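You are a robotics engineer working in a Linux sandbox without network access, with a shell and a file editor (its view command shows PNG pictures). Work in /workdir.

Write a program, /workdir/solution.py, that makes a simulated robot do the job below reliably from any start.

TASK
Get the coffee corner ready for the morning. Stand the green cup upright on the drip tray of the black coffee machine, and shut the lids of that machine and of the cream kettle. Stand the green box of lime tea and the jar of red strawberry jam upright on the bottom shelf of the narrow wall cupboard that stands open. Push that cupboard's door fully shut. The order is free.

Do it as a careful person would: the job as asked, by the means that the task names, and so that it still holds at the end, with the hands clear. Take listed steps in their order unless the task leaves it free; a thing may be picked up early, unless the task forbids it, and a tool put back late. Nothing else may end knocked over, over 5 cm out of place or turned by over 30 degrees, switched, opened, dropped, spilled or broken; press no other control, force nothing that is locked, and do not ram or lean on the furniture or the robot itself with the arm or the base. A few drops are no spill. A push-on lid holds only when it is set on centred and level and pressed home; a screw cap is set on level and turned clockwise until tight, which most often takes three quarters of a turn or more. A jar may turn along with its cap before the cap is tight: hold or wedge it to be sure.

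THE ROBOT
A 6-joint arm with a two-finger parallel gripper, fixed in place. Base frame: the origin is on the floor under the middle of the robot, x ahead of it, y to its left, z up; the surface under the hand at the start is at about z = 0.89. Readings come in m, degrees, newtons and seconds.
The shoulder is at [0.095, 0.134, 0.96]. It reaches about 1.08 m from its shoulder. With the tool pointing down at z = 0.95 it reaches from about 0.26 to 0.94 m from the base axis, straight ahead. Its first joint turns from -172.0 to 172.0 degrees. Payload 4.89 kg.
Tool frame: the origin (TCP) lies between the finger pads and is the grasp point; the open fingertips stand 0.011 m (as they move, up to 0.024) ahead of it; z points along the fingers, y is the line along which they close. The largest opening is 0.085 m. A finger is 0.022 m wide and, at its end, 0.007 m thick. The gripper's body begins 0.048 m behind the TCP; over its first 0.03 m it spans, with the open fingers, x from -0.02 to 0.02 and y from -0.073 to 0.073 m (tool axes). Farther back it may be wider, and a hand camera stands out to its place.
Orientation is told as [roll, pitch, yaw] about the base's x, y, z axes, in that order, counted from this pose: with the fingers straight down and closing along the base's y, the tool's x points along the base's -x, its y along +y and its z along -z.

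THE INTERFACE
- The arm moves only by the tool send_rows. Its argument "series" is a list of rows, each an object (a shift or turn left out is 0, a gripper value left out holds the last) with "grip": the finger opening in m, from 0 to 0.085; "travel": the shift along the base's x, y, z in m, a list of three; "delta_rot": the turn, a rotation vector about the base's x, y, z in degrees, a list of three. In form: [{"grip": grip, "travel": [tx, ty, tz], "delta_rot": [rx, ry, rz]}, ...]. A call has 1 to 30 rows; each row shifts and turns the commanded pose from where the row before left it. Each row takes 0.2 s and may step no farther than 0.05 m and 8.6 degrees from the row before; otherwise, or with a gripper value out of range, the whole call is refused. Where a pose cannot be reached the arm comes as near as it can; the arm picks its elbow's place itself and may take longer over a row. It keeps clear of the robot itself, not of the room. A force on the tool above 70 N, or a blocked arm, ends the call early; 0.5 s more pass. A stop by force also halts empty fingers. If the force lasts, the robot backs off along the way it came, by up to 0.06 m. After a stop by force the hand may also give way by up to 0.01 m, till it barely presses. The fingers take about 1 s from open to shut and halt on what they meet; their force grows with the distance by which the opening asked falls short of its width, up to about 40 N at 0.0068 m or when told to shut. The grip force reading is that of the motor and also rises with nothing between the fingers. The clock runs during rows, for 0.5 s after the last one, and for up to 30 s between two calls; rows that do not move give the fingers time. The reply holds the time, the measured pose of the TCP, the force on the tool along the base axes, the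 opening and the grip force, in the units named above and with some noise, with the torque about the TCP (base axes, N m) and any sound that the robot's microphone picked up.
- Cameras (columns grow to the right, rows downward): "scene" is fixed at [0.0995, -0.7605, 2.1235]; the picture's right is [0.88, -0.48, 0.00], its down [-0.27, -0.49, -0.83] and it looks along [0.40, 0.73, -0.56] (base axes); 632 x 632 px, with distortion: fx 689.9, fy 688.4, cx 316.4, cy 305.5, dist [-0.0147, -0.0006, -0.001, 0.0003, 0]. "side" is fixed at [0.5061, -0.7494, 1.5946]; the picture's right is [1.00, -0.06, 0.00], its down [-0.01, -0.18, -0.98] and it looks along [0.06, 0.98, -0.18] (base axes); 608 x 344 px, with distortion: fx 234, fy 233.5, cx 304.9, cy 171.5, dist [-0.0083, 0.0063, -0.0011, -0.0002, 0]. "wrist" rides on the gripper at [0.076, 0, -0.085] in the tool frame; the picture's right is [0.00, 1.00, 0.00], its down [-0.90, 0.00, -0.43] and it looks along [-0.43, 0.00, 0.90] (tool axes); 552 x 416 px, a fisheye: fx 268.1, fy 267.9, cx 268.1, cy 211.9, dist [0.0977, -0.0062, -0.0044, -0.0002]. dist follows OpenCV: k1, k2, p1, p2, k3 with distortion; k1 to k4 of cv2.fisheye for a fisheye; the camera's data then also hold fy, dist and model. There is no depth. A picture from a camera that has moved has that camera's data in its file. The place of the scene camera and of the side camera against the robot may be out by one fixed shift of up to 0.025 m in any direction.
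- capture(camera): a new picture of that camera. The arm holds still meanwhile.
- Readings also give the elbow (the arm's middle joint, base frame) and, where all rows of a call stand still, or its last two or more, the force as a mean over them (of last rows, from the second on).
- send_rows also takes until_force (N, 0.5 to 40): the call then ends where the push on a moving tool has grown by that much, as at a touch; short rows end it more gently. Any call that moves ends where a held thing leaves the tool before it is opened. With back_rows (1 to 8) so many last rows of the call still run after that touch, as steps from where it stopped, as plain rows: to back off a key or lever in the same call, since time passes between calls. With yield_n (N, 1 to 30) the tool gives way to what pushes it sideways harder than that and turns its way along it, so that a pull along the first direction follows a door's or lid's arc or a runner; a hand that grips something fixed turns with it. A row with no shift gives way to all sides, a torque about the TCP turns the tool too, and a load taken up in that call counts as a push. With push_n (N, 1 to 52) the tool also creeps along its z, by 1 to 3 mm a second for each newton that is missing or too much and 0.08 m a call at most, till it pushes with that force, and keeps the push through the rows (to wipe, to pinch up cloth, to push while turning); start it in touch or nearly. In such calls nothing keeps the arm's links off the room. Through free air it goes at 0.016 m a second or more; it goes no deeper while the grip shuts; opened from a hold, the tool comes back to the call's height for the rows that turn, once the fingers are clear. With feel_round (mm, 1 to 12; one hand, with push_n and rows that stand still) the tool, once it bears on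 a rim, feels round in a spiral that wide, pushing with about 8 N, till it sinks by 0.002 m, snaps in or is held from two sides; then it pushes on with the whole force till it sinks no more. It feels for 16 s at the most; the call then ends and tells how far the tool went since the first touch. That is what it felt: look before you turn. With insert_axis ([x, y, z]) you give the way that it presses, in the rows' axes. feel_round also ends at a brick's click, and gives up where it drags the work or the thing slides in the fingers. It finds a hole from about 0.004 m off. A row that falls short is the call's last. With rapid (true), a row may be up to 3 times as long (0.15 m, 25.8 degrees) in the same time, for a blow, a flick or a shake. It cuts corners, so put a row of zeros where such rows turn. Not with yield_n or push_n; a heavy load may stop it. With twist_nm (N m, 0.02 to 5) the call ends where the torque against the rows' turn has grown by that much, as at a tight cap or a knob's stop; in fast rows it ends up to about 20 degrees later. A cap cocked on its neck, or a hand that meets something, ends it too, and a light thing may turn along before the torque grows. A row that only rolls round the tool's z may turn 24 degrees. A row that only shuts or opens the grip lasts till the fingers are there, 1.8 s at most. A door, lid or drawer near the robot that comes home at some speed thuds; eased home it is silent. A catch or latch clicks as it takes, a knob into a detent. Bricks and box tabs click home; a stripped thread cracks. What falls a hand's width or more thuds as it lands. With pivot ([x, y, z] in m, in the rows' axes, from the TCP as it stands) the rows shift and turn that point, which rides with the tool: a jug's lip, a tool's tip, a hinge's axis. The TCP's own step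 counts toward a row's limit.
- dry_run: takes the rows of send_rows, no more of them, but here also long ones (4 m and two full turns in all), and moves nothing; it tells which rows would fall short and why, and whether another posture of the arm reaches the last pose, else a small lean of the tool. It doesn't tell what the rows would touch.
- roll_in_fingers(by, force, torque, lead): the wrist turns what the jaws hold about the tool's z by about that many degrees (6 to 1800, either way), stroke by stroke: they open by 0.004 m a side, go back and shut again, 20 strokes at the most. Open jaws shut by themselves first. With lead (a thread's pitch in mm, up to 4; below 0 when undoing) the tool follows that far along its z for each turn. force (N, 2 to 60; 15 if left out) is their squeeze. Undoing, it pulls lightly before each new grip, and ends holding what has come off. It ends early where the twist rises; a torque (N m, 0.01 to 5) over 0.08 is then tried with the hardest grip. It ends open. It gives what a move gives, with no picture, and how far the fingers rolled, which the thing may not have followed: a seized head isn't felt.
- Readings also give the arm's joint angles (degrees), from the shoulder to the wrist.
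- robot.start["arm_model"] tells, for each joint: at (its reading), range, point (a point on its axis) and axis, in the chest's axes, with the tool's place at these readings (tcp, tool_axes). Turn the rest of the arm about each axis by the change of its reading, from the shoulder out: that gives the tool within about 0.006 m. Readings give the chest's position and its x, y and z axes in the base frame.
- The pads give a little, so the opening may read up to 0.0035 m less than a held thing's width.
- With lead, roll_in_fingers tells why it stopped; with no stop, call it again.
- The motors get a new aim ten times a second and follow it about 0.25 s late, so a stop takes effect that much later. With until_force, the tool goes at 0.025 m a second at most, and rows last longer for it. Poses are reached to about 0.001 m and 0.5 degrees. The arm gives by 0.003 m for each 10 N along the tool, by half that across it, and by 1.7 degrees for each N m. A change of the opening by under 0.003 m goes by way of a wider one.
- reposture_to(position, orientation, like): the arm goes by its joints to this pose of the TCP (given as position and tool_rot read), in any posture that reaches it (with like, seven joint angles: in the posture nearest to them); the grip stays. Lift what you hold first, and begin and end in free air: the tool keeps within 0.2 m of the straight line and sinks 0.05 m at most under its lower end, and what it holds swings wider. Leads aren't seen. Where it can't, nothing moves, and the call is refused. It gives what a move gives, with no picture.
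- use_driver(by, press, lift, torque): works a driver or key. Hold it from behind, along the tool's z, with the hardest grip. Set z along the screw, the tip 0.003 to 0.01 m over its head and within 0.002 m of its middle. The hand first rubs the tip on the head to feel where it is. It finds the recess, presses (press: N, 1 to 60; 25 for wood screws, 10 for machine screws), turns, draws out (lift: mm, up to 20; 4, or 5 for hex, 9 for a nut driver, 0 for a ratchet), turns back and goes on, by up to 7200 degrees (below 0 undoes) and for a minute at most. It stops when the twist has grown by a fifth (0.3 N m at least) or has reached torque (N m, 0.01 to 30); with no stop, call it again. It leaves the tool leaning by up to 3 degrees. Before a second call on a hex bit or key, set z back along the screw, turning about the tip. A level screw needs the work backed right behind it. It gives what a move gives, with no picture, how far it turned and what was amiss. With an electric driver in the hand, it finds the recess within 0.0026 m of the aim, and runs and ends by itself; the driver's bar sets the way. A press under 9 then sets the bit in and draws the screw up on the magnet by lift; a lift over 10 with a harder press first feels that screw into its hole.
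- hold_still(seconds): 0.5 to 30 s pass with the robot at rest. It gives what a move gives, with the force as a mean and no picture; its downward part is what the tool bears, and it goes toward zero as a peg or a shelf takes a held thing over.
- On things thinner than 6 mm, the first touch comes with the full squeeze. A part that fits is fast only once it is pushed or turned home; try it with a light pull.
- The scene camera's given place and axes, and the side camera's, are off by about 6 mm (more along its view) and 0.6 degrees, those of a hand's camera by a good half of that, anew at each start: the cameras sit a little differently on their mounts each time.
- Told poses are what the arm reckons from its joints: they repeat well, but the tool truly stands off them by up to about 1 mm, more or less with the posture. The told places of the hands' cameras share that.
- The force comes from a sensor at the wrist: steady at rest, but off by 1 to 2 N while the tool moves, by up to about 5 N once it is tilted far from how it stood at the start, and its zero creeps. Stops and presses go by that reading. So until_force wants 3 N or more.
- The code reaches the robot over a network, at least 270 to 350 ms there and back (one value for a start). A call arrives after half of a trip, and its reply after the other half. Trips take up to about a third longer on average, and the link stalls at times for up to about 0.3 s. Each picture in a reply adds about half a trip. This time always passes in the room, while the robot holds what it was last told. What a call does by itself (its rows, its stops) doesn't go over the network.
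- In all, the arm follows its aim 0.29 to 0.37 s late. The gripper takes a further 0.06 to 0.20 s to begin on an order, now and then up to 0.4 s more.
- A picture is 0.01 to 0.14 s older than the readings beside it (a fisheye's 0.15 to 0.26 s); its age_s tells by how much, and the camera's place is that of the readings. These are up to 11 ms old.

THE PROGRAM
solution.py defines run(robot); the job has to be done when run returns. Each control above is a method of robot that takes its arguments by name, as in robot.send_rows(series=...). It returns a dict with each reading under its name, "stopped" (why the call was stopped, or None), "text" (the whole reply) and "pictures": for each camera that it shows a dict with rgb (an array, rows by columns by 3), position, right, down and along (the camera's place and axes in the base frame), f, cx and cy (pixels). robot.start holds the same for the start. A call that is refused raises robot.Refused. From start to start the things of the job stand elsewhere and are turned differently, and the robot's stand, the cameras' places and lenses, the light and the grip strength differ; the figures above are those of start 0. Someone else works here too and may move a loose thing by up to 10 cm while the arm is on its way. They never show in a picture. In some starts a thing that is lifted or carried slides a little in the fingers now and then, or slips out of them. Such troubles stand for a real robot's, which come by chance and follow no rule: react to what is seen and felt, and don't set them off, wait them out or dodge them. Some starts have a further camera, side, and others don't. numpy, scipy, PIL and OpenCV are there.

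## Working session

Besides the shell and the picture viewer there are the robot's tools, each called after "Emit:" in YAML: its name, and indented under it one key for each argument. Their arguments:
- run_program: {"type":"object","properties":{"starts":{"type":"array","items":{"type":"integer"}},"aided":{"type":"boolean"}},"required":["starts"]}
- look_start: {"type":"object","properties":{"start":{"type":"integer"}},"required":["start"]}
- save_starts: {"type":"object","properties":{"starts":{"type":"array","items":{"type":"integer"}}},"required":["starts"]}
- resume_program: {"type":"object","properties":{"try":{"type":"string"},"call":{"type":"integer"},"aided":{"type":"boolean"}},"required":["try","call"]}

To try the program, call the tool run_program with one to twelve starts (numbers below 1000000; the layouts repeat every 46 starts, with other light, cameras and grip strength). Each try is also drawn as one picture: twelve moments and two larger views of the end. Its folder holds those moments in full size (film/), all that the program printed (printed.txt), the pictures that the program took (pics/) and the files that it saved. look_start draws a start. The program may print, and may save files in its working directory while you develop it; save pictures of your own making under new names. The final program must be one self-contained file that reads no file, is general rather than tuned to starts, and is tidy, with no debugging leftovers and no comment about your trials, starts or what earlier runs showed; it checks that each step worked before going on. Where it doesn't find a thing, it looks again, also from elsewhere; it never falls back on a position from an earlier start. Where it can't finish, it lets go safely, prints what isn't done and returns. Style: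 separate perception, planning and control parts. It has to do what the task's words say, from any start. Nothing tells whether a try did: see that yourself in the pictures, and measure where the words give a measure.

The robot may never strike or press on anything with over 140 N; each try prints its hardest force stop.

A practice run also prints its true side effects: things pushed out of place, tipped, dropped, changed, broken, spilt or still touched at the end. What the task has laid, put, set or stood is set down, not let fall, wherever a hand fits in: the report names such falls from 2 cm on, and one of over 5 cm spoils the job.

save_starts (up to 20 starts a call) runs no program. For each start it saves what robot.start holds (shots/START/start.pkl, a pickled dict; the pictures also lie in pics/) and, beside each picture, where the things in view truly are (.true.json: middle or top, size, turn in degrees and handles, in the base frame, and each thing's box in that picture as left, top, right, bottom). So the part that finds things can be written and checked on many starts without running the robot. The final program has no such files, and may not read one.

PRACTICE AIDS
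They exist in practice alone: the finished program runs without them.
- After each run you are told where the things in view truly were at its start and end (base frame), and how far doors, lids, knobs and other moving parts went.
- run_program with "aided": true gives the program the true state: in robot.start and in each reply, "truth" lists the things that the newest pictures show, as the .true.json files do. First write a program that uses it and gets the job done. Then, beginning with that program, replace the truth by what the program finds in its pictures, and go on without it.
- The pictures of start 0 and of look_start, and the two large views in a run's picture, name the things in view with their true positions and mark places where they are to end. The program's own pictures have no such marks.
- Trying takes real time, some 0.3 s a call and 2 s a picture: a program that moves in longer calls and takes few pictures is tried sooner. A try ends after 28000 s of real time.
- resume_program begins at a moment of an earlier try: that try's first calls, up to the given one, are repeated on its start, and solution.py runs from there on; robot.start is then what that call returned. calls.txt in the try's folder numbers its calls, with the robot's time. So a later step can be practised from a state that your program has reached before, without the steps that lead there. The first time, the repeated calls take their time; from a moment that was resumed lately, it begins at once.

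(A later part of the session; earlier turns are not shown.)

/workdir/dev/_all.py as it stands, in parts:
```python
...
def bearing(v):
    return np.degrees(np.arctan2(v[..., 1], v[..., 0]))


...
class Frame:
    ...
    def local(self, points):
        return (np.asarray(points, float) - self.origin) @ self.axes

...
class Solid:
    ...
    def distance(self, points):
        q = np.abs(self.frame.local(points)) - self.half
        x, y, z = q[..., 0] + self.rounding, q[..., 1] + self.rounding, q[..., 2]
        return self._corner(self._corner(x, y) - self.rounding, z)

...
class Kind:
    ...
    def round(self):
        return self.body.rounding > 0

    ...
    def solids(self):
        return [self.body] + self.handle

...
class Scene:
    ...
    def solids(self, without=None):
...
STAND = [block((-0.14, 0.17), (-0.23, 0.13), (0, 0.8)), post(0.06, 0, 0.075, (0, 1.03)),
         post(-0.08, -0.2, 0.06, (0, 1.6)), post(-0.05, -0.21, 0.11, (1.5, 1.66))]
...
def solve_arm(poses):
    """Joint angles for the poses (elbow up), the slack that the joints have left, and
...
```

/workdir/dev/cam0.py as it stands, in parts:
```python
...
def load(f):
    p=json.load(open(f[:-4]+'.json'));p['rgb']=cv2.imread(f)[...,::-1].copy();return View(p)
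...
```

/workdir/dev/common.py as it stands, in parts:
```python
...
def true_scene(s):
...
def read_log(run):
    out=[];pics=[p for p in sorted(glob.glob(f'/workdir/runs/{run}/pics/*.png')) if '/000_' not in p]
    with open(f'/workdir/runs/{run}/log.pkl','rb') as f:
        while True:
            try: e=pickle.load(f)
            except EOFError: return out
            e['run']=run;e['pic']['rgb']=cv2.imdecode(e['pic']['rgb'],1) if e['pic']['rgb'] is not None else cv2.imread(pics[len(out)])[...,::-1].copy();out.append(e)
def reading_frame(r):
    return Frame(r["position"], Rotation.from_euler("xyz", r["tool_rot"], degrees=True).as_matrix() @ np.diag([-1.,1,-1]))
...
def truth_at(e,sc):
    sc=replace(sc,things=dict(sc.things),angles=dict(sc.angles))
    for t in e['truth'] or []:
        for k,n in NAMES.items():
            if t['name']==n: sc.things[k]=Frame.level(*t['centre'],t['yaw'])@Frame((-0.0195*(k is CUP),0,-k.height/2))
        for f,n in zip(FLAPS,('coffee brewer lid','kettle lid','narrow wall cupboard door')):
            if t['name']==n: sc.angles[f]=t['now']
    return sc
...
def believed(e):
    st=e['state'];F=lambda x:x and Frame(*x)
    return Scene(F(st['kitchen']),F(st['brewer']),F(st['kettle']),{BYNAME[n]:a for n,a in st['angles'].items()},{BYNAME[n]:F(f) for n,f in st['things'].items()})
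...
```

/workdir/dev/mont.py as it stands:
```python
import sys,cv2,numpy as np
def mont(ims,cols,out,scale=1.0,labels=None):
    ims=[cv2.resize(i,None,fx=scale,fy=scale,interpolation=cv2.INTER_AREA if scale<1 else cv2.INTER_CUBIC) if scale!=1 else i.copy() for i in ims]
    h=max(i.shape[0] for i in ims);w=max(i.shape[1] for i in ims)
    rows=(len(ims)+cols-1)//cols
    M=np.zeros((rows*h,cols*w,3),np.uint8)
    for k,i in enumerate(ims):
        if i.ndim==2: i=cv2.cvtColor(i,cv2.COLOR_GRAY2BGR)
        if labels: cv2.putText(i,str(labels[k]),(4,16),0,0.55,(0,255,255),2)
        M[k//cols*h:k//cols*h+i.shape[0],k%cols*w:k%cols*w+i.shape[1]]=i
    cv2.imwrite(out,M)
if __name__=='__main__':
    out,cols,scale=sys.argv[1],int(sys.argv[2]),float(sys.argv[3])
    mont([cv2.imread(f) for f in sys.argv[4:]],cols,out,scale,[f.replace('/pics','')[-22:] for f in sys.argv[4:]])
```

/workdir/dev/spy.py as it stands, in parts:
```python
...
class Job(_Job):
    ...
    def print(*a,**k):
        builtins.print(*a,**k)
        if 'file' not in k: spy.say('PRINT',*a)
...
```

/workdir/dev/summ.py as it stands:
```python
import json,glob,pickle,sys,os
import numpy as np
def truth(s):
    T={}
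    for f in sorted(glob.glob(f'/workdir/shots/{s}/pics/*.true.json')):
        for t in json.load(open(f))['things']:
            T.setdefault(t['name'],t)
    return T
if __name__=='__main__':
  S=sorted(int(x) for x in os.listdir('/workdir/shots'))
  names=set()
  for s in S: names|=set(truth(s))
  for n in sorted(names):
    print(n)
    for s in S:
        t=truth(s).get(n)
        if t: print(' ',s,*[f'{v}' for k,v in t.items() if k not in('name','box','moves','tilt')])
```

```bash
cd /workdir; sed -n '/PLAN cup/,/PLAN jam/p' runs/012_start167/calls.log | cut -c1-330; cat runs/012_start167/printed.txt
```

```text
PLAN cup h-45 p40 [-0.3    0.023  0.912] room 13 cpu 63
  #67 223.6 pick_up>approach>go 17r K=[-0.374 -0.2    1.138] h25 p49 F=[1.8, -1.3, 0.3] o=0.0853 g=0.0  
  #68 227.9 pick_up>approach>go 17r K=[-0.486 -0.075  1.1  ] h-45 p40 F=[1.3, -1.3, -1.5] o=0.0853 g=0.0  
  #69 capture wrist pick_up>approach
   NOTICE box [-0.172  0.098  1.497] y60 e2/-1d | jar [-0.322 -0.264  0.89 ] y45 e1 | cup [-0.411 -0.149  0.89 ] y-87 e2/0d 0.8s
  #70 231.6 pick_up>approach>go 7r K=[-0.468 -0.091  1.04 ] h-46 p40 F=[2.1, -1.0, -1.3] o=0.0853 g=0.0  
  #71 capture wrist pick_up>approach
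   NOTICE box [-0.172  0.098  1.497] y60 e2/-1d | jar [-0.322 -0.264  0.89 ] y45 e1 | cup [-0.411 -0.149  0.89 ] y-87 e2/0d 1.1s
  #72 235.7 pick_up>approach>go 7r K=[-0.455 -0.105  0.994] h-45 p40 F=[2.0, -1.4, -1.1] o=0.0853 g=0.0  
  #73 capture wrist pick_up>approach
   NOTICE box [-0.172  0.098  1.497] y60 e2/-1d | jar [-0.322 -0.264  0.89 ] y45 e1 | cup [-0.411 -0.149  0.89 ] y-87 e2/0d 1.1s
  #74 240.1 pick_up>approach 6r K=[-0.436 -0.123  0.972] h-45 p40 F=[2.3, -1.1, -2.0] o=0.0853 g=0.1  
  #75 capture wrist pick_up>approach
   NOTICE box [-0.172  0.098  1.497] y60 e2/-1d | jar [-0.322 -0.264  0.89 ] y45 e1 | cup [-0.41 -0.15  0.89] y-87 e3/0d 0.9s
  #76 244.5 pick_up>approach 7r K=[-0.414 -0.147  0.946] h-45 p40 F=[2.3, -1.1, -0.9] o=0.0853 g=0.0  
  #77 246.8 pick_up>grip 2r K=[-0.414 -0.147  0.947] h-45 p40 F=[1.9, -2.0, -1.2] o=0.0708 g=34.1  
  #78 249.1 pick_up 6r K=[-0.413 -0.146  0.976] h-45 p40 F=[1.6, -1.8, -3.5] o=0.0708 g=34.4  
  #79 capture wrist pick_up>has_slid>has_slid
   HOLD cup  [0. 0. 0.] 0.0  e3/-0d
  #80 255.9 set_down>line_up>go 23r K=[-0.333 -0.088  0.988] h74 p40 F=[0.6, 0.7, -0.8] o=0.0708 g=34.7  
  #81 capture wrist set_down>line_up>has_slid>has_slid
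   HOLD cup  [0. 0. 0.] 0.0  e3/-0d
  #82 262.8 set_down 13r K=[-0.302  0.018  0.98 ] h74 p40 F=[-0.2, 0.4, 0.0] o=0.0708 g=34.3  
  #83 capture wrist set_down>has_slid>has_slid
   HOLD cup  [0. 0. 0.] 0.0  e3/-0d
  #84 267.7 set_down>lower_onto>feel 14r K=[-0.301  0.02   0.984] h74 p39 F=[0.3, 0.4, -0.9] o=0.0708 g=35.0 STOP stopped in row 12: the arm was blocked (forearm on something outside) ['the forearm leant on something, up to 79 N', 'hardest press of base, trunk or arm so far: 77 N', 'stops so far: 1']
  #85 271.8 set_down>lower_onto>feel 16r K=[-0.3    0.021  0.986] h74 p38 F=[0.8, -0.6, -0.7] o=0.0708 g=34.0 STOP stopped in row 12: the arm was blocked (forearm on something outside) ['the forearm leant on something, up to 79 N', 'hardest press of base, trunk or arm so far: 77 N', 'stops so far: 2']
  #86 275.6 set_down>lower_onto>feel 17r K=[-0.299  0.022  0.99 ] h74 p38 F=[0.8, 0.4, -0.8] o=0.0708 g=34.3 STOP stopped in row 12: the arm was blocked (forearm on something outside) ['the forearm leant on something, up to 79 N', 'hardest press of base, trunk or arm so far: 78 N', 'stops so far: 3']
  #87 279.7 set_down>lower_onto>feel 19r K=[-0.298  0.023  0.992] h74 p37 F=[0.6, 0.1, 0.4] o=0.0708 g=34.3 STOP stopped in row 13: the arm was blocked (forearm on something outside) ['the forearm leant on something, up to 79 N', 'hardest press of base, trunk or arm so far: 78 N', 'stops so far: 4']
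  #88 283.6 set_down>lower_onto>feel 19r K=[-0.297  0.025  0.995] h74 p37 F=[0.1, 0.3, -0.6] o=0.0708 g=34.4 STOP stopped in row 11: the arm was blocked (forearm on something outside) ['the forearm leant on something, up to 79 N', 'hardest press of base, trunk or arm so far: 78 N', 'stops so far: 5']
PRINT Could not set down the cup: nothing bears it.
  #89 286.6 set_down>line_up>go 10r K=[-0.333 -0.087  0.987] h74 p40 F=[0.8, -0.1, -0.1] o=0.0708 g=34.6  ['hardest press of base, trunk or arm so far: 78 N', 'stops so far: 5']
  #90 capture wrist set_down>line_up>has_slid>has_slid
   HOLD cup  [0. 0. 0.] 0.0  e3/-0d
  #91 293.4 set_down 13r K=[-0.301  0.017  0.981] h74 p40 F=[0.5, -0.4, 0.3] o=0.0708 g=34.1  ['hardest press of base, trunk or arm so far: 78 N', 'stops so far: 5']
  #92 capture wrist set_down>has_slid>has_slid
   HOLD cup  [0. 0. 0.] 0.0  e3/-0d
  #93 298.5 set_down>lower_onto>feel 14r K=[-0.3    0.019  0.983] h74 p39 F=[0.9, 0.4, -0.5] o=0.0708 g=34.7 STOP stopped in row 12: the arm was blocked (forearm on something outside) ['the forearm leant on something, up to 79 N', 'hardest press of base, trunk or arm so far: 78 N', 'stops so far: 6']
  #94 302.4 set_down>lower_onto>feel 15r K=[-0.3    0.02   0.985] h74 p39 F=[0.3, -0.3, 0.1] o=0.0708 g=34.4 STOP stopped in row 12: the arm was blocked (forearm on something outside) ['the forearm leant on something, up to 80 N', 'hardest press of base, trunk or arm so far: 79 N', 'stops so far: 7']
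  #95 306.2 set_down>lower_onto>feel 16r K=[-0.299  0.021  0.988] h74 p38 F=[0.1, -0.6, 0.1] o=0.0708 g=34.3 STOP stopped in row 12: the arm was blocked (forearm on something outside) ['the forearm leant on something, up to 99 N', 'hardest press of base, trunk or arm so far: 98 N', 'stops so far: 8']
  #96 310.1 set_down>lower_onto>feel 17r K=[-0.299  0.023  0.99 ] h74 p38 F=[0.3, 0.2, 0.4] o=0.0708 g=34.5 STOP stopped in row 12: the arm was blocked (forearm on something outside) ['the forearm leant on something, up to 79 N', 'hardest press of base, trunk or arm so far: 98 N', 'stops so far: 9']
  #97 313.9 set_down>lower_onto>feel 18r K=[-0.298  0.024  0.994] h74 p37 F=[0.8, 0.3, -0.1] o=0.0708 g=34.0 STOP stopped in row 11: the arm was blocked (forearm on something outside) ['the forearm leant on something, up to 79 N', 'hardest press of base, trunk or arm so far: 98 N', 'stops so far: 10']
PRINT Could not set down the cup: nothing bears it.
  #98 317.8 set_down>line_up>go 7r K=[-0.337  0.002  0.995] h83 p41 F=[0.1, -0.2, -0.7] o=0.0708 g=34.0  ['hardest press of base, trunk or arm so far: 98 N', 'stops so far: 10']
  #99 319.9 set_down>line_up>go 6r K=[-0.357 -0.002  0.995] h87 p42 F=[-0.1, -0.6, 0.5] o=0.0708 g=34.4  ['hardest press of base, trunk or arm so far: 98 N', 'stops so far: 10']
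  #100 325.9 set_down>line_up>go 25r K=[-0.423 -0.136  0.984] h-45 p40 F=[2.2, -1.9, -3.6] o=0.0708 g=34.6  ['hardest press of base, trunk or arm so far: 98 N', 'stops so far: 10']
  #101 capture wrist set_down>line_up>has_slid>has_slid
   HOLD cup  [0. 0. 0.] 0.0  e3/0d
  #102 329.6 set_down 6r K=[-0.424 -0.137  0.959] h-45 p40 F=[1.6, -1.8, -3.8] o=0.0708 g=34.2  ['hardest press of base, trunk or arm so far: 98 N', 'stops so far: 10']
  #103 capture wrist set_down>has_slid>has_slid
   HOLD cup  [0. 0. 0.] 0.0  e3/0d
  #104 333.3 set_down>lower_onto>feel 14r K=[-0.423 -0.137  0.947] h-45 p40 F=[1.8, -1.9, -1.4] o=0.0708 g=34.5 STOP stopped in row 9: the force on the tool changed by as much as was asked ['hardest press of base, trunk or arm so far: 98 N', 'stops so far: 10']
  #105 335.1 set_down>lower_onto>let_go>grip 2r K=[-0.423 -0.137  0.947] h-45 p40 F=[1.5, -2.2, -1.4] o=0.0853 g=0.2  ['hardest press of base, trunk or arm so far: 98 N', 'stops so far: 10']
  #106 338.0 set_down 10r K=[-0.464 -0.096  0.995] h-45 p40 F=[2.0, -2.3, -1.4] o=0.0853 g=0.0  ['hardest press of base, trunk or arm so far: 98 N', 'stops so far: 10']
  #107 capture wrist set_down
   NOTICE box [-0.172  0.098  1.497] y60 e2/-1d | jar [-0.322 -0.264  0.89 ] y45 e3 | cup [-0.42 -0.14  0.89] y-87 e3/0d 1.0s
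  #108 344.1 inspect>inspect 17r K=[-0.365 -0.209  1.087] h24 p49 F=[1.4, -1.3, 0.6] o=0.0853 g=0.0  ['hardest press of base, trunk or arm so far: 98 N', 'stops so far: 10']
  #109 348.5 inspect>inspect 17r K=[-0.27  -0.318  1.174] h90 p58 F=[0.0, 0.3, 1.1] o=0.0853 g=0.0  ['hardest press of base, trunk or arm so far: 98 N', 'stops so far: 10']
  #110 capture wrist inspect>inspect
   NOTICE box [-0.172  0.098  1.497] y60 e2/-1d | jar [-0.32  -0.264  0.89 ] y45 e1 | cup [-0.422 -0.14   0.89 ] y-87 e3/0d 1.3s
PLAN cup h-45 p40 [-0.3    0.023  0.912] room 13 cpu 78
  #111 356.2 pick_up>approach>go 17r K=[-0.379 -0.197  1.138] h25 p49 F=[1.3, -1.6, 0.5] o=0.0853 g=0.0  ['hardest press of base, trunk or arm so far: 98 N', 'stops so far: 10']
  #112 360.6 pick_up>approach>go 17r K=[-0.495 -0.066  1.1  ] h-45 p40 F=[1.8, -2.3, -1.4] o=0.0853 g=0.1  ['hardest press of base, trunk or arm so far: 98 N', 'stops so far: 10']
  #113 capture wrist pick_up>approach
   NOTICE box [-0.172  0.098  1.497] y60 e2/-1d | jar [-0.32  -0.263  0.89 ] y45 e1 | cup [-0.42 -0.14  0.89] y-87 e2/0d 2.0s
  #114 365.5 pick_up>approach>go 7r K=[-0.479 -0.082  1.04 ] h-45 p40 F=[2.3, -1.7, -1.3] o=0.0853 g=0.1  ['hardest press of base, trunk or arm so far: 98 N', 'stops so far: 10']
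  #115 capture wrist pick_up>approach
   NOTICE box [-0.172  0.098  1.497] y60 e2/-1d | jar [-0.32  -0.263  0.89 ] y45 e1 | cup [-0.421 -0.14   0.89 ] y-87 e2/0d 0.9s
  #116 369.4 pick_up>approach>go 7r K=[-0.465 -0.096  0.994] h-45 p40 F=[1.7, -2.4, -1.2] o=0.0853 g=0.1  ['hardest press of base, trunk or arm so far: 98 N', 'stops so far: 10']
  #117 capture wrist pick_up>approach
   NOTICE box [-0.172  0.098  1.497] y60 e2/-1d | jar [-0.32  -0.263  0.89 ] y45 e1 | cup [-0.421 -0.141  0.89 ] y-87 e3/0d 1.0s
  #118 373.8 pick_up>approach 6r K=[-0.446 -0.115  0.971] h-45 p40 F=[1.7, -0.6, -1.5] o=0.0853 g=0.1  ['hardest press of base, trunk or arm so far: 98 N', 'stops so far: 10']
  #119 capture wrist pick_up>approach
   NOTICE box [-0.172  0.098  1.497] y60 e2/-1d | jar [-0.32  -0.263  0.89 ] y45 e1 | cup [-0.42  -0.141  0.89 ] y-87 e4/0d 1.0s
  #120 378.3 pick_up>approach 7r K=[-0.424 -0.138  0.946] h-45 p40 F=[1.8, -1.0, -0.9] o=0.0853 g=0.0  ['hardest press of base, trunk or arm so far: 98 N', 'stops so far: 10']
  #121 380.6 pick_up>grip 2r K=[-0.424 -0.137  0.947] h-45 p40 F=[2.2, -1.3, -1.2] o=0.0708 g=34.2  ['hardest press of base, trunk or arm so far: 98 N', 'stops so far: 10']
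  #122 382.8 pick_up 6r K=[-0.423 -0.138  0.976] h-45 p40 F=[2.1, -1.7, -4.2] o=0.0708 g=34.1  ['hardest press of base, trunk or arm so far: 98 N', 'stops so far: 10']
  #123 capture wrist pick_up>has_slid>has_slid
   HOLD cup  [0. 0. 0.] 0.0  e3/1d
  #124 389.6 set_down>line_up>go 23r K=[-0.332 -0.087  0.987] h73 p40 F=[0.7, 0.1, -0.8] o=0.0708 g=34.4  ['hardest press of base, trunk or arm so far: 98 N', 'stops so far: 10']
  #125 capture wrist set_down>line_up>has_slid>has_slid
   HOLD cup  [0. 0. 0.] 0.0  e3/1d
  #126 396.7 set_down 13r K=[-0.301  0.017  0.981] h73 p40 F=[-0.5, -0.4, -1.0] o=0.0708 g=34.2  ['hardest press of base, trunk or arm so far: 98 N', 'stops so far: 10']
  #127 capture wrist set_down>has_slid>has_slid
   HOLD cup  [0. 0. 0.] 0.0  e2/1d
  #128 400.4 set_down>lower_onto>feel 14r K=[-0.302  0.018  0.969] h73 p40 F=[0.3, -0.4, -0.9] o=0.0708 g=34.3 STOP stopped in row 9: the force on the tool changed by as much as was asked ['the forearm leant on something, up to 15 N', 'hardest press of base, trunk or arm so far: 98 N', 'stops so far: 10']
  #129 402.3 set_down>lower_onto>let_go>grip 2r K=[-0.302  0.018  0.969] h73 p40 F=[0.5, -0.1, 1.3] o=0.0853 g=0.1  ['hardest press of base, trunk or arm so far: 98 N', 'stops so far: 10']
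  #130 405.8 set_down 13r K=[-0.333 -0.088  0.989] h74 p40 F=[0.9, -0.1, 0.5] o=0.0853 g=0.1  ['hardest press of base, trunk or arm so far: 98 N', 'stops so far: 10']
  #131 capture wrist set_down
   NOTICE box [-0.172  0.098  1.497] y60 e2/-1d | jar [-0.32  -0.263  0.89 ] y45 e1 | cup [-0.301  0.023  0.912] y28 e2/-3d 1.0s
  #132 411.1 inspect>inspect 13r K=[-0.26  -0.118  1.141] h84 p66 F=[-0.4, 0.1, 0.6] o=0.0853 g=0.0  ['hardest press of base, trunk or arm so far: 98 N', 'stops so far: 10']
  #133 414.3 inspect>inspect 11r K=[-0.27  -0.318  1.175] h90 p58 F=[-0.3, 0.8, 1.0] o=0.0853 g=0.1  ['hardest press of base, trunk or arm so far: 98 N', 'stops so far: 10']
  #134 capture wrist inspect>inspect
   NOTICE box [-0.172  0.098  1.497] y60 e2/-1d | jar [-0.32  -0.264  0.89 ] y45 e1 | cup [-0.301  0.023  0.912] y28 e2/-3d 1.6s
PLAN jam jar h95 p21 [-0.295  0.09   1.497] room 11 cpu 98
Could not set down the cup: nothing bears it.
Could not set down the cup: nothing bears it.
The coffee corner is ready.
```

```bash
cd /workdir; sed -n '/PLAN tea/,/PLAN jam/p' runs/012_start171/calls.log | cut -c1-260 | head -60
```

```text
PLAN tea box h134 p24 [-0.145  0.095  1.497] room 29 cpu 50
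  #39 149.8 pick_up>approach>go 13r K=[-0.201 -0.247  1.095] h134 p24 F=[1.8, -1.0, -1.4] o=0.0853 g=0.1  
  #40 capture wrist pick_up>approach
   NOTICE box [-0.298 -0.148  0.89 ] y134 e2/-1d | jar [-0.067 -0.063  0.89 ] y45 e2 | cup [-0.405 -0.165  0.89 ] y-55 e35/-159d BIGERR 2.3s
  #41 155.1 pick_up>approach>go 7r K=[-0.222 -0.225  1.044] h134 p24 F=[2.0, -1.8, -0.7] o=0.0853 g=0.1  
  #42 capture wrist pick_up>approach
   NOTICE box [-0.297 -0.148  0.89 ] y135 e1/-0d | jar [-0.067 -0.063  0.89 ] y45 e2 | cup [-0.405 -0.165  0.89 ] y-51 e35/-155d BIGERR 2.6s
  #43 160.7 pick_up>approach>go 7r K=[-0.237 -0.21   1.003] h135 p24 F=[1.4, -1.8, -0.7] o=0.0853 g=0.1  
  #44 capture wrist pick_up>approach
   NOTICE box [-0.298 -0.148  0.89 ] y135 e2/-0d | jar [-0.067 -0.063  0.89 ] y45 e2 | cup [-0.406 -0.164  0.89 ] y-51 e33/-155d BIGERR 2.7s
  #45 166.8 pick_up>approach 6r K=[-0.259 -0.187  0.989] h135 p24 F=[1.3, -1.8, -0.8] o=0.0853 g=0.1  
  #46 capture wrist pick_up>approach
   NOTICE box [-0.298 -0.148  0.89 ] y135 e2/0d | jar [-0.067 -0.063  0.89 ] y45 e2 | cup [-0.407 -0.165  0.89 ] y-47 e33/-151d BIGERR 2.3s
  #47 172.6 pick_up>approach 7r K=[-0.286 -0.161  0.972] h136 p24 F=[1.4, -1.3, -1.2] o=0.0853 g=0.0  
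  #48 175.2 pick_up>grip_gently>grip 2r K=[-0.286 -0.161  0.973] h136 p24 F=[2.2, -1.7, -1.1] o=0.0601 g=22.6  
PRINT Could not pick up the tea box: the fingers did not close on it.
  #49 176.8 let_go>grip 2r K=[-0.286 -0.161  0.973] h136 p24 F=[2.0, -1.8, -0.9] o=0.0853 g=0.0  
  #50 182.3 retreat 12r K=[-0.214 -0.231  0.988] h136 p24 F=[1.0, -1.8, -1.5] o=0.0853 g=0.2  
  #51 186.8 inspect>inspect 17r K=[-0.272 -0.181  1.19 ] h85 p80 F=[0.4, 0.1, -1.1] o=0.0853 g=0.0  
  #52 capture wrist inspect>inspect
   NOTICE box [-0.298 -0.148  0.89 ] y134 e1/0d | jar [-0.068 -0.062  0.89 ] y45 e1 | cup [-0.402 -0.166  0.89 ] y105 e2/1d 4.8s
PLAN tea box h134 p24 [-0.145  0.095  1.497] room 29 cpu 67
  #53 197.8 pick_up>approach>go 17r K=[-0.203 -0.246  1.095] h134 p24 F=[1.7, -0.6, -1.0] o=0.0853 g=0.1  
  #54 capture wrist pick_up>approach
   NOTICE box [-0.3   -0.146  0.89 ] y134 e2/-0d | jar [-0.068 -0.062  0.89 ] y45 e1 | cup [-0.405 -0.165  0.89 ] y109 e4/5d 3.1s
  #55 203.9 pick_up>approach>go 7r K=[-0.225 -0.225  1.043] h134 p24 F=[1.7, -2.3, -1.2] o=0.0853 g=0.0  
  #56 capture wrist pick_up>approach
   NOTICE box [-0.3   -0.146  0.89 ] y134 e2/-0d | jar [-0.068 -0.062  0.89 ] y45 e1 | cup [-0.405 -0.165  0.89 ] y113 e5/9d 3.0s
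  #57 209.8 pick_up>approach>go 7r K=[-0.24  -0.208  1.003] h134 p24 F=[2.2, -2.0, -1.1] o=0.0853 g=0.1  
  #58 capture wrist pick_up>approach
   NOTICE box [-0.3   -0.146  0.89 ] y135 e2/1d | jar [-0.068 -0.062  0.89 ] y45 e1 | cup [-0.406 -0.165  0.89 ] y113 e7/9d 2.7s
  #59 216.0 pick_up>approach 6r K=[-0.262 -0.185  0.989] h135 p24 F=[1.4, -1.0, -1.0] o=0.0853 g=0.1  
  #60 capture wrist pick_up>approach
   NOTICE box [-0.3   -0.146  0.89 ] y135 e2/1d | jar [-0.068 -0.062  0.89 ] y45 e1 | cup [-0.407 -0.164  0.89 ] y113 e7/9d 2.6s
  #61 222.2 pick_up>approach 7r K=[-0.287 -0.158  0.972] h135 p24 F=[1.7, -2.1, -1.5] o=0.0853 g=0.1  
  #62 224.7 pick_up>grip_gently>grip 2r K=[-0.287 -0.159  0.972] h135 p24 F=[1.2, -1.9, -1.2] o=0.0615 g=7.4  
  #63 226.1 pick_up>grip_gently>grip 2r K=[-0.287 -0.159  0.973] h135 p24 F=[1.3, -1.9, -1.5] o=0.0615 g=8.9  
  #64 227.5 pick_up>grip_gently>grip 2r K=[-0.287 -0.159  0.973] h135 p24 F=[1.2, -1.7, -1.5] o=0.0611 g=11.3  
  #65 229.8 pick_up 6r K=[-0.288 -0.159  1.002] h135 p24 F=[1.8, -2.2, -2.1] o=0.0611 g=11.2  
  #66 capture wrist pick_up>has_slid>has_slid
   HOLD tea box  [0. 0. 0.] 0.0  e2/-0d
  #67 235.0 set_down>line_up>go 17r K=[-0.226 -0.112  1.301] h109 p24 F=[1.7, -1.5, -3.2] o=0.0609 g=11.4  
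  #68 239.4 set_down>line_up>go 17r K=[-0.165 -0.067  1.599] h83 p24 F=[2.2, -0.9, -3.9] o=0.0609 g=11.2  
  #69 capture wrist set_down>line_up>has_slid>has_slid
   HOLD tea box  [0. 0. 0.] 0.0  e1/-0d
  #70 247.6 set_down 16r K=[-0.147  0.078  1.592] h83 p24 F=[2.0, -1.1, -3.2] o=0.0609 g=10.0  
  #71 capture wrist set_down>has_slid>has_slid
   HOLD tea box  [0. 0. 0.] 0.0  e1/-0d
  #72 251.9 set_down>lower_onto>feel 16r K=[-0.147  0.078  1.579] h83 p24 F=[1.6, -0.8, -3.5] o=0.0596 g=7.4 STOP stopped in row 12: the force on the tool changed by as much as was asked 
  #73 253.8 set_down>lower_onto>let_go>grip 2r K=[-0.147  0.078  1.579] h83 p24 F=[1.7, -0.9, -2.9] o=0.0853 g=0.0  
  #74 258.0 set_down 16r K=[-0.165 -0.066  1.599] h83 p24 F=[2.9, -1.2, -3.3] o=0.0853 g=0.1  
  #75 capture wrist set_down
   NOTICE box [-0.143  0.1    1.497] y82 e5/-1d | jar [-0.068 -0.062  0.89 ] y45 e1 | cup [-0.407 -0.164  0.89 ] y113 e7/9d 1.1s
  #76 263.9 inspect>inspect 16r K=[-0.272 -0.181  1.19 ] h85 p80 F=[1.0, 0.0, -0.2] o=0.0853 g=0.1  
  #77 capture wrist inspect>inspect
   NOTICE box [-0.143  0.1    1.497] y82 e5/-1d | jar [-0.068 -0.062  0.89 ] y45 e1 | cup [-0.402 -0.166  0.89 ] y105 e2/1d 1.7s
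PLAN jam jar h45 p30 [-0.27   0.09   1.497] room 24 cpu 84
```

```bash
cd /workdir; cat dev/common.py; cat dev/show.py; ls runs/012_start167 runs/012_start167/film; grep -n "" runs/012_start167/calls.txt | sed -n 80,90p | cut -c1-300
```

```text
import sys,os,json,glob,time,pickle
sys.path.insert(0,'/workdir/dev')
from summ import truth
from mont import mont
src=''.join(open(f).read() for f in sorted(glob.glob('/workdir/src/*.py')))
if open('/workdir/dev/_all.py').read()!=src: open('/workdir/dev/_all.py','w').write(src)
from _all import *
import _all
np.set_printoptions(precision=3,suppress=True,linewidth=200)
NAMES={CUP:'coffee cup',JAR:'jam jar',BOX:'lime tea box'}
def true_scene(s):
    T=truth(s%46)
    a=T['coffee brewer cup tray']['yaw']+6
    K=Frame.level(*T['narrow wall cupboard door']['pivot'][:2],0,a)
    sc=Scene(K,K@Frame.level(-0.301,0.023,0,-6),K@Frame.level(-0.106,0.087,0,-10)@Frame((0,0.059,0)),{BREWER_LID:75,KETTLE_LID:75,DOOR:90})
    for k,n in NAMES.items():
        sc.things[k]=Frame.level(*T[n]['centre'][:2],COUNTER_Z,T[n]['yaw'])@Frame((-0.0195*(k is CUP),0,0))
    return sc

def read_log(run):
    out=[];pics=[p for p in sorted(glob.glob(f'/workdir/runs/{run}/pics/*.png')) if '/000_' not in p]
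    with open(f'/workdir/runs/{run}/log.pkl','rb') as f:
        while True:
            try: e=pickle.load(f)
            except EOFError: return out
            e['run']=run;e['pic']['rgb']=cv2.imdecode(e['pic']['rgb'],1) if e['pic']['rgb'] is not None else cv2.imread(pics[len(out)])[...,::-1].copy();out.append(e)
def reading_frame(r):
    return Frame(r["position"], Rotation.from_euler("xyz", r["tool_rot"], degrees=True).as_matrix() @ np.diag([-1.,1,-1]))
MOUNTS=pickle.load(open('/workdir/dev/mounts2.pkl','rb'))
def sift_corr(run):
    x=MOUNTS[run];return Frame(x[:3],Rotation.from_rotvec(x[3:6]).as_matrix())
def mkview(e,corr=Frame(),mask=True):
    f=reading_frame(e['reading'])
    v=View(e['pic'],[f(c) for c in hand_clouds(e['reading']['opening'])] if mask and e['cam']=='wrist' else (),corr if e['cam']=='wrist' else Frame());v.rgb=e['pic']['rgb'];return v
def truth_at(e,sc):
    sc=replace(sc,things=dict(sc.things),angles=dict(sc.angles))
    for t in e['truth'] or []:
        for k,n in NAMES.items():
            if t['name']==n: sc.things[k]=Frame.level(*t['centre'],t['yaw'])@Frame((-0.0195*(k is CUP),0,-k.height/2))
        for f,n in zip(FLAPS,('coffee brewer lid','kettle lid','narrow wall cupboard door')):
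            if t['name']==n: sc.angles[f]=t['now']
    return sc
def overlay(v,items,scale=2,crop=None,gamma=0.65):
    im=(255*(v.rgb[...,::-1]/255.)**gamma).astype(np.uint8);im[v.mask==0]=im[v.mask==0]*0.8+(40,0,0)
    im=cv2.resize(im,None,fx=scale,fy=scale,interpolation=cv2.INTER_CUBIC);allp=[]
    for k,(o,f) in enumerate(items):
        for part in o.parts:
            p,d=part.trace(f.local(v.frame.origin),o.spacing)
            uv=(v.project(f(p))+.5)*scale-.5;allp.append(uv)
            for u in uv: cv2.circle(im,(int(u[0]*16),int(u[1]*16)),12,[(0,0,255),(0,255,0),(255,0,255),(0,255,255),(255,255,0)][k%5],-1,cv2.LINE_AA,4)
    if crop:
        c=np.vstack(allp);c=(c.min(0)+c.max(0))/2
        im=cv2.warpAffine(im,np.float32([[1,0,round(crop[0]/2-c[0])],[0,1,round(crop[1]/2-c[1])]]),crop)
    return im[::-1,::-1].copy() if v.fisheye else im
_P=pickle.load(open('/workdir/shots/0/start.pkl','rb'))
_FV=mkview(dict(pic=_P['pictures']['wrist'],cam='wrist',reading=_P));_FC=reading_frame(_P).inverse()@_FV.frame
def fake_view(pose):
    import copy;v=copy.copy(_FV);v.frame=tool_frame(pose)@_FC;return v

BYNAME={k.name:k for k in KINDS+FLAPS}
def believed(e):
    st=e['state'];F=lambda x:x and Frame(*x)
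    return Scene(F(st['kitchen']),F(st['brewer']),F(st['kettle']),{BYNAME[n]:a for n,a in st['angles'].items()},{BYNAME[n]:F(f) for n,f in st['things'].items()})
def logview(e): return mkview(e,Frame(*e['state']['mount']) if 'state' in e else sift_corr(e['run']))
from common import *
# usage: show.py run:n,n,n ...   red = truth, green = belief after the picture
ims=[];labs=[]
for a in sys.argv[1:]:
    run,ns=a.split(':');L=[e for e in read_log(run)];sc=true_scene(int(run.split('start')[1]))
    for i,e in enumerate(L):
        sc=truth_at(e,sc)
        if str(e['n']) in ns.split(','):
            nx=L[min(i+1,len(L)-1)];b=believed(nx);v=logview(e)
            if nx['state']['held'] and e['state']['held']: b.things[BYNAME[nx['state']['held']]]=reading_frame(e['reading'])@Frame(*nx['state']['hold'])
            v.rgb=v.rgb.copy();im=overlay(v,[],1.5)[::-1,::-1].copy()
            for s_,c in ((sc,(0,0,255)),(b,(0,255,0))):
                for k,f in s_.things.items():
                    for part in OUTLINES[k].parts:
                        p,d=part.trace(f.local(v.frame.origin),OUTLINES[k].spacing*1.5)
                        for u in (v.project(f(p))+.5)*1.5-.5: cv2.circle(im,(int(u[0]*16),int(u[1]*16)),12,c,-1,cv2.LINE_AA,4)
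            ims.append(im[::-1,::-1][:,100:-100].copy());labs.append(f"{run} {e['n']}")
mont(ims,3,'/tmp/m.png',1.0,labs)
runs/012_start167:
calls.log
calls.txt
film
film.png
log.pkl
pics
printed.txt
solution.py

runs/012_start167/film:
00_0s.png
01_27s.png
02_78s.png
03_105s.png
04_138s.png
05_169s.png
06_224s.png
07_263s.png
08_335s.png
09_400s.png
10_505s.png
11_566s.png
80:80 255.9 s send_rows
81:81 256.2 s capture
82:82 262.8 s send_rows
83:83 263.1 s capture
84:84 267.7 s send_rows
85:85 271.8 s send_rows
86:86 275.6 s send_rows
87:87 279.7 s send_rows
88:88 283.6 s send_rows
89:89 286.6 s send_rows
90:90 286.9 s capture
```

View /workdir/runs/012_start167/film/09_400s.png

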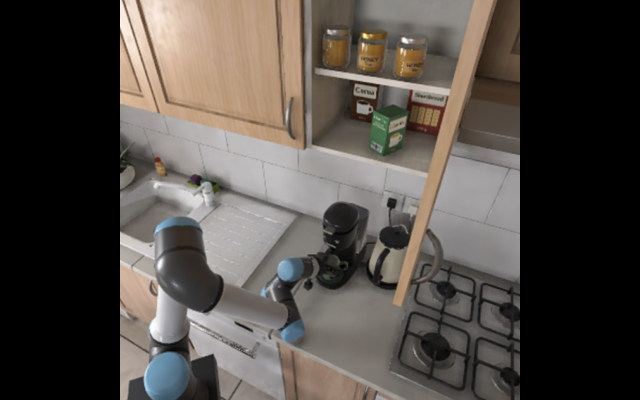

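```bash
cd /workdir; cat > /tmp/a.py <<'E'
import sys;sys.path.insert(0,'/workdir/dev')
from common import *
L=read_log('012_start167')
for e in L:
    if e['n'] in (83,92,127):
        sc=believed(e);f=reading_frame(e['reading']);x,y,z=f.axes.T
        pose=np.r_[f.origin,bearing(y)-90,np.degrees(np.arctan2(-z[2],-x[2]))]
        j,sl,links=solve_arm(pose[None]);print(e['n'],pose,j,e['reading']['joint angles'] if 'joint angles' in e['reading'] else e['reading'].keys(),e['reading']['elbow'])
        for nm,(c,r) in zip(('root','upper','fore','joint'),links):
            d=np.array([s.distance(c[0])-r for s in sc.solids()+STAND]);i,k=np.unravel_index(d.argmin(),d.shape)
            print(nm,i,len(sc.solids()),k,d.min().round(4),sc.kitchen.local(c[0][k]))
        print([ (k.name,sc.kitchen.local(f.origin)) for k,f in sc.things.items()])
E
python3 /tmp/a.py
```

```text
83 [ 0.66   0.241  0.98  28.823 39.9  ] [[  2.302  17.355 123.354 187.65   69.967 -17.751]] [2.3, 17.3, 0.0, 123.4, 187.7, 70.0, -17.8] [0.186, 0.012, 1.3661]
root 35 34 0 -0.019 [-0.658 -0.483  0.96 ]
upper 35 34 0 0.0689 [-0.619 -0.441  1.143]
fore 31 34 8 0.0303 [-0.307 -0.296  1.062]
joint 31 34 1 0.0343 [-0.33  -0.275  1.062]
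[('tea box', array([-0.172,  0.098,  1.497])), ('jam jar', array([-0.322, -0.264,  0.89 ])), ('cup', array([-0.41, -0.15,  0.89]))]
92 [ 0.66   0.24   0.981 28.693 39.899] [[  2.159  17.131 123.484 187.553  69.957 -17.76 ]] [2.2, 17.1, 0.0, 123.6, 187.8, 70.2, -17.9] [0.1851, 0.0121, 1.3659]
root 35 34 0 -0.019 [-0.657 -0.482  0.96 ]
upper 35 34 0 0.0689 [-0.619 -0.441  1.143]
fore 31 34 8 0.0312 [-0.307 -0.298  1.063]
joint 31 34 1 0.0352 [-0.33  -0.277  1.063]
[('tea box', array([-0.172,  0.098,  1.497])), ('jam jar', array([-0.322, -0.264,  0.89 ])), ('cup', array([-0.41, -0.15,  0.89]))]
127 [ 0.66   0.24   0.981 28.524 40.2  ] [[  2.373  17.056 123.315 187.099  70.328 -17.584]] [2.4, 17.1, 0.0, 123.3, 187.2, 70.4, -17.6] [0.184, 0.0121, 1.3659]
root 35 34 0 -0.019 [-0.658 -0.483  0.96 ]
upper 35 34 0 0.0689 [-0.62  -0.441  1.143]
fore 31 34 8 0.0324 [-0.307 -0.296  1.064]
joint 31 34 1 0.0364 [-0.33  -0.275  1.064]
[('tea box', array([-0.172,  0.098,  1.497])), ('jam jar', array([-0.32 , -0.263,  0.89 ])), ('cup', array([-0.42 , -0.141,  0.89 ]))]
```

```bash
cd /workdir; grep -l "leant" runs/*/calls.log runs/*/printed.txt 2>/dev/null; grep -h "leant" runs/0{0,10,11}*/calls.log runs/*/printed.txt 2>/dev/null | cut -c1-300 | head -20; ls dev; python3 - <<'E'
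import pickle
P=pickle.load(open('/workdir/shots/0/start.pkl','rb'))
print(P['arm_model']); print(P['text'])
E
```

```text
runs/010_start99/calls.log
runs/012_start167/calls.log
  #190 633.5 pick_up>approach>go 7r K=[-0.308 -0.137  0.989] h-55 p35 F=[0.3, -0.4, 0.4] o=0.0851 g=0.0  ['the forearm leant on something, up to 26 N']
  #192 637.4 pick_up>approach 6r K=[-0.291 -0.16   0.969] h-55 p35 F=[0.3, -0.2, 0.3] o=0.0851 g=0.1  ['the forearm leant on something, up to 6 N']
_all.py
aided1.py
aided2.py
build.sh
cal003.npy
cam0.py
common.py
digest.sh
ed.py
ex1.py
final.py
kf.py
kin0.py
m1.py
m2.py
mont.py
mounts.pkl
mounts2.pkl
par.sh
probe1.py
probe2.py
show.py
show2.py
solution_aided1.py
spy.py
summ.py
t1.py
t_a.py
t_app.py
t_door.py
t_flap.py
t_held.py
t_joint.py
t_kit.py
t_looks.py
t_mount.py
t_mount0.py
t_over.py
t_plan.py
t_probe.py
t_rate.py
t_refit.py
t_refit2.py
t_replay.py
t_things.py
t_wide.py
tune.py
{'at': [-14.62, -8.73, 0.0, 85.23, 76.52, 90.0, -14.61], 'range': [[-170.0, 170.0], [-95.0, 112.0], [0.0, 0.0], [2.0, 164.0], [-66.0, 273.0], [-170.0, 170.0], [-175.0, 175.0]], 'point': [[0.06, 0.0, 0.0], [0.0948, 0.1335, 0.0], [0.0948, 0.1335, 0.0], [-0.0007, 0.0231, 0.4201], [0.3682, -0.0731, 0.5116], [0.4002, 0.0497, 0.5116], [0.497, 0.0245, 0.4116]], 'axis': [[0.0, 0.0, 1.0], [0.2524, 0.9676, 0.0], [0.0, 0.0, 0.0], [0.2524, 0.9676, 0.0], [-0.2524, -0.9676, 0.0], [-0.9676, 0.2524, -0.0003], [0.0003, 0.0, -1.0]], 'slides': [False, False, False, False, False, False, False], 'tcp': [0.4971, 0.0245, 0.2696], 'tool_axes': [[-1.0, 0.0001, -0.0003], [0.0001, 1.0, 0.0], [0.0003, 0.0, -1.0]]}
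clock: 0.0
position: [0.497, 0.0245, 1.2295]
tool_rot: [0.0, 0.0, 0.0]
wrist_force: [0.0, 0.0, 0.0]
moment: [0.0, 0.0, 0.0]
opening: 0.0853
grip_force: 0.1
joint angles: [-14.6, -8.7, 0.0, 85.2, 76.5, 90.0, -14.6]
elbow: [-0.0009, 0.023, 1.3798]
chest position: [-0.0001, 0.0001, 0.96]
chest axes: [[1.0, 0.0, 0.0], [0.0, 1.0, 0.0], [0.0, 0.0, 1.0]]
```

```bash
cd /workdir; sed -n '/PLAN tea box h129 p90/,/PLAN tea box h120/p' runs/012_start154/calls.log | cut -c1-200 | grep -v "capture\|NOTICE" | head -30; echo; grep -h -B1 "grip_gently" runs/01[012]*/calls.log | grep -A1 "approach" | grep grip_gently | awk '{print $(NF-1),$NF}' | tr '\n' ';'
```

```text
PLAN tea box h129 p90 [-0.07 -0.09  0.89] room 18 cpu 85
  #86 287.9 pick_up>approach>go 13r K=[-0.048 -0.114  1.116] h129 p90 F=[-0.5, -0.7, -0.3] o=0.0852 g=0.1  
  #88 292.9 pick_up>approach>go 7r K=[-0.048 -0.114  1.061] h129 p90 F=[-0.5, -0.4, 0.1] o=0.0852 g=0.0  
  #90 298.0 pick_up>approach 6r K=[-0.048 -0.114  1.026] h130 p90 F=[-0.1, -0.7, 0.6] o=0.0852 g=0.1  
  #92 303.7 pick_up>approach 7r K=[-0.048 -0.114  0.986] h129 p90 F=[-0.4, -0.7, -0.4] o=0.0852 g=0.0  
  #93 305.5 pick_up>grip_gently>grip 2r K=[-0.048 -0.114  0.986] h129 p90 F=[-0.3, -1.0, -0.2] o=0.0603 g=0.1  
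  #94 307.5 pick_up>grip_gently>grip 2r K=[-0.048 -0.114  0.986] h129 p90 F=[-0.7, -0.5, 0.8] o=0.0579 g=30.0  
PRINT Could not pick up the tea box: the fingers did not close on it.
  #95 309.3 let_go>grip 2r K=[-0.048 -0.114  0.986] h129 p90 F=[-0.3, -0.7, -0.5] o=0.0852 g=0.0  
  #96 314.7 retreat 12r K=[-0.048 -0.114  1.086] h129 p90 F=[0.0, -0.8, -0.6] o=0.0852 g=0.1  
  #97 318.2 inspect>inspect 12r K=[-0.273 -0.181  1.19 ] h85 p80 F=[0.0, 0.3, 0.2] o=0.0852 g=0.1  
PLAN tea box h129 p90 [-0.07 -0.14  0.89] room 19 cpu 97
  #99 327.8 pick_up>approach>go 12r K=[-0.049 -0.116  1.117] h128 p90 F=[-0.1, -0.4, 0.3] o=0.0852 g=0.1  
  #101 333.0 pick_up>approach>go 7r K=[-0.048 -0.115  1.061] h129 p90 F=[-0.4, -1.1, -0.6] o=0.0852 g=0.1  
  #103 338.1 pick_up>approach 6r K=[-0.048 -0.114  1.026] h129 p90 F=[-0.2, -0.7, 0.3] o=0.0852 g=0.0  
  #105 343.5 pick_up>approach 7r K=[-0.049 -0.113  0.986] h129 p90 F=[-0.3, -0.4, -0.3] o=0.0852 g=0.1  
  #106 345.2 pick_up>grip_gently>grip 2r K=[-0.049 -0.113  0.986] h129 p90 F=[-0.3, -0.6, 0.1] o=0.0603 g=0.0  
  #107 347.3 pick_up>grip_gently>grip 2r K=[-0.049 -0.113  0.986] h129 p90 F=[-0.1, -0.5, 0.1] o=0.0588 g=3.5  
  #108 349.5 pick_up>grip_gently>grip 2r K=[-0.049 -0.113  0.986] h129 p90 F=[-0.4, -0.2, -0.2] o=0.0585 g=10.0  
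  #109 350.9 pick_up>grip_gently>grip 2r K=[-0.049 -0.113  0.986] h129 p90 F=[-0.2, -0.4, 0.1] o=0.0585 g=12.4  
  #110 353.1 pick_up 6r K=[-0.048 -0.113  1.016] h129 p90 F=[-0.5, -0.5, -0.9] o=0.0585 g=12.1  
   HOLD tea box  [0. 0. 0.] 0.0  e1/-1d
  #112 356.7 set_down>line_up>go 7r K=[-0.07  -0.14   1.024] h120 p90 F=[0.3, -0.6, -0.2] o=0.0585 g=11.4  
   HOLD tea box  [0. 0. 0.] 0.0  e1/0d
  #114 360.3 set_down 6r K=[-0.071 -0.14   0.999] h120 p90 F=[-0.3, -0.7, -0.7] o=0.0585 g=12.2  
   HOLD tea box  [0. 0. 0.] 0.0  e1/0d
  #116 364.1 set_down>lower_onto>feel 14r K=[-0.071 -0.14   0.987] h120 p90 F=[-0.2, -0.1, 0.2] o=0.0585 g=12.2 STOP stopped in row 9: the force on the tool changed by as much as was asked 
  #117 365.8 set_down>lower_onto>let_go>grip 2r K=[-0.071 -0.14   0.987] h120 p90 F=[0.0, -0.5, 0.1] o=0.0852 g=0.0  
  #118 368.8 set_down 10r K=[-0.07  -0.14   1.062] h120 p90 F=[-0.4, -0.8, -0.5] o=0.0852 g=0.0  
  #120 374.9 inspect>inspect 12r K=[-0.273 -0.181  1.191] h85 p80 F=[0.3, -0.3, 0.3] o=0.0852 g=0.0  

o=0.0604 g=1.1;the tool;o=0.0609 g=1.7;o=0.0608 g=1.5;o=0.0609 g=2.5;o=0.062 g=4.0;o=0.0612 g=2.6;o=0.0605 g=0.1;o=0.0605 g=1.3;o=0.0612 g=4.2;o=0.0601 g=0.2;o=0.0605 g=0.0;o=0.0621 g=4.3;o=0.0608 g=2.6;o=0.062 g=3.3;o=0.0608 g=1.9;o=0.0608 g=2.2;o=0.0616 g=4.1;o=0.0608 g=1.4;o=0.0605 g=0.8;o=0.06 g=0.7;o=0.0608 g=0.8;o=0.0604 g=0.3;o=0.0612 g=1.8;o=0.0603 g=0.1;o=0.0603 g=0.0;o=0.0603 g=2.1;o=0.0613 g=1.8;o=0.0616 g=2.8;o=0.0605 g=0.6;o=0.0612 g=3.0;o=0.0616 g=3.6;o=0.0601 g=22.6;o=0.0615 g=7.4;
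```

```bash
cd /workdir; cat > /tmp/a.py <<'E'
import sys;sys.path.insert(0,'/workdir/dev')
from common import *
L=read_log('010_start99');T=true_scene(99)
for e in L:
    T=truth_at(e,T)
    if e['n'] in (189,191,193):
        sc=T;f=reading_frame(e['reading']);x,y,z=f.axes.T
        pose=np.r_[f.origin,bearing(y)-90,np.degrees(np.arctan2(-z[2],-x[2]))]
        j,sl,links=solve_arm(pose[None]);print(e['n'],pose,j,e['reading']['joint angles'],e['reading']['elbow'])
        for nm,(c,r) in zip(('root','upper','fore','joint'),links):
            d=np.array([s.distance(c[0])-r for s in sc.solids()]);i,k=np.unravel_index(d.argmin(),d.shape)
            print(nm,i,len(sc.solids()),k,d.min().round(4),sc.kitchen.local(c[0][k]),c[0][k])
        print([ (k.name,sc.kitchen.local(f.origin),f.origin) for k,f in sc.things.items()])
E
python3 /tmp/a.py; sed -n '/#186 /,/#196 /p' runs/010_start99/calls.log | cut -c1-200; cat dev/probe2.py | head -80; pip list 2>/dev/null | head -50
```

```text
191 [  0.475   0.208   0.989 -99.764  35.1  ] [[ 29.137  21.564  92.617  72.4   129.547 144.527]] [29.1, 21.6, 0.0, 92.6, 72.4, 129.5, 144.5] [0.1929, 0.0822, 1.355]
root 1 34 0 0.1416 [-0.589 -0.54   0.96 ] [-0.007  0.121  0.96 ]
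upper 0 34 0 0.2359 [-0.57  -0.472  1.138] [0.054 0.155 1.138]
fore 25 34 8 0.0173 [-0.322 -0.082  1.195] [0.505 0.256 1.195]
joint 25 34 1 0.0202 [-0.352 -0.073  1.195] [0.49  0.283 1.195]
[('cup', array([-0.273, -0.19 ,  0.89 ]), array([0.464, 0.145, 0.89 ])), ('jam jar', array([-0.433, -0.119,  0.89 ]), array([0.401, 0.308, 0.89 ])), ('tea box', array([-0.147,  0.093,  1.497]), array([0.753, 0.256, 1.497]))]
193 [  0.471   0.18    0.969 -99.664  35.1  ] [[ 26.842  19.912  98.62   78.285 131.12  142.155]] [26.8, 20.0, 0.0, 98.6, 78.2, 131.1, 142.1] [0.1859, 0.072, 1.3589]
root 1 34 0 0.1369 [-0.587 -0.535  0.96 ] [-0.002  0.123  0.96 ]
upper 0 34 0 0.2378 [-0.567 -0.473  1.14 ] [0.056 0.153 1.14 ]
fore 25 34 8 0.0452 [-0.31  -0.111  1.172] [0.493 0.227 1.172]
joint 24 34 5 0.0383 [-0.419 -0.035  1.14 ] [0.47  0.358 1.14 ]
[('cup', array([-0.273, -0.19 ,  0.89 ]), array([0.464, 0.145, 0.89 ])), ('jam jar', array([-0.433, -0.119,  0.89 ]), array([0.401, 0.308, 0.89 ])), ('tea box', array([-0.147,  0.093,  1.497]), array([0.753, 0.256, 1.497]))]
  #186 623.5 pick_up>approach>go 20r K=[-0.269 -0.239  1.072] h-0 p53 F=[-0.8, -3.1, -0.6] o=0.0851 g=0.1  
  #187 627.5 pick_up>approach>go 15r K=[-0.321 -0.118  1.034] h-55 p35 F=[0.2, -0.7, 0.2] o=0.0851 g=0.1  
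  #188 capture wrist pick_up>approach
   NOTICE box [-0.145  0.097  1.497] y-96 e4/1d | jar [-0.431 -0.119  0.89 ] y45 e1 | cup [-0.27 -0.19  0.89] y-30 e2/-1d 0.9s
  #189 631.2 pick_up>approach>go 6r K=[-0.34  -0.114  1.048] h-53 p37 F=[0.3, -0.1, 0.2] o=0.0851 g=0.1  
  #190 633.5 pick_up>approach>go 7r K=[-0.308 -0.137  0.989] h-55 p35 F=[0.3, -0.4, 0.4] o=0.0851 g=0.0  ['the forearm leant on something, up to 26 N']
  #191 capture wrist pick_up>approach
   NOTICE box [-0.145  0.097  1.497] y-96 e4/1d | jar [-0.431 -0.119  0.89 ] y45 e1 | cup [-0.27  -0.192  0.89 ] y-30 e3/-1d 0.6s
  #192 637.4 pick_up>approach 6r K=[-0.291 -0.16   0.969] h-55 p35 F=[0.3, -0.2, 0.3] o=0.0851 g=0.1  ['the forearm leant on something, up to 6 N']
  #193 capture wrist pick_up>approach
   NOTICE box [-0.145  0.097  1.497] y-96 e4/1d | jar [-0.431 -0.119  0.89 ] y45 e1 | cup [-0.269 -0.192  0.89 ] y-30 e4/-1d 0.6s
  #194 641.5 pick_up>approach 7r K=[-0.272 -0.188  0.946] h-55 p35 F=[0.2, -0.3, 0.7] o=0.0851 g=0.0  
  #195 643.5 pick_up>grip 2r K=[-0.272 -0.188  0.947] h-55 p35 F=[0.4, 0.1, 0.4] o=0.0693 g=38.2  
  #196 645.6 pick_up 6r K=[-0.272 -0.189  0.975] h-55 p35 F=[0.3, 0.0, -2.3] o=0.0693 g=38.3  


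import pickle
def run(robot):
    arm=Arm(robot);rng=np.random.default_rng(2);out=[]
    p0=arm.pose;sp=Space([])
    while len(out)<420:
        b=rng.uniform(-60,115);r=rng.uniform(0.2,0.5)
        p=np.r_[r*np.cos(np.radians(b)),r*np.sin(np.radians(b)),rng.uniform(0.93,1.2) if rng.random()<0.6 else rng.uniform(1.2,1.65),b+rng.uniform(-100,100),rng.uniform(10,100) if rng.random()<0.8 else rng.uniform(-65,10)]
        way=np.linspace(p0,p,31)
        j,slack,_=solve_arm(way)
        if slack.min()<0.004 or np.abs(np.diff(j,axis=0)).max()>14: continue
        room=sp.room(way)
        if room.min()<0.0: continue
        if (room<slack-0.001).sum()==0 or (room.min()>0.06 and rng.random()<0.8): continue
        rows=[];last=arm.frame
        for w in way[1:]:
            f=tool_frame(w)
            rows.append({"travel":(f.origin-last.origin).tolist(),"delta_rot":Rotation.from_matrix(f.axes@last.axes.T).as_rotvec(degrees=True).tolist()});last=f
        r=robot.dry_run(series=rows)
        out.append((way,{k:v for k,v in r.items() if k!='pictures'}))
    pickle.dump(out,open('probe.pkl','wb'))
    print('done')
```

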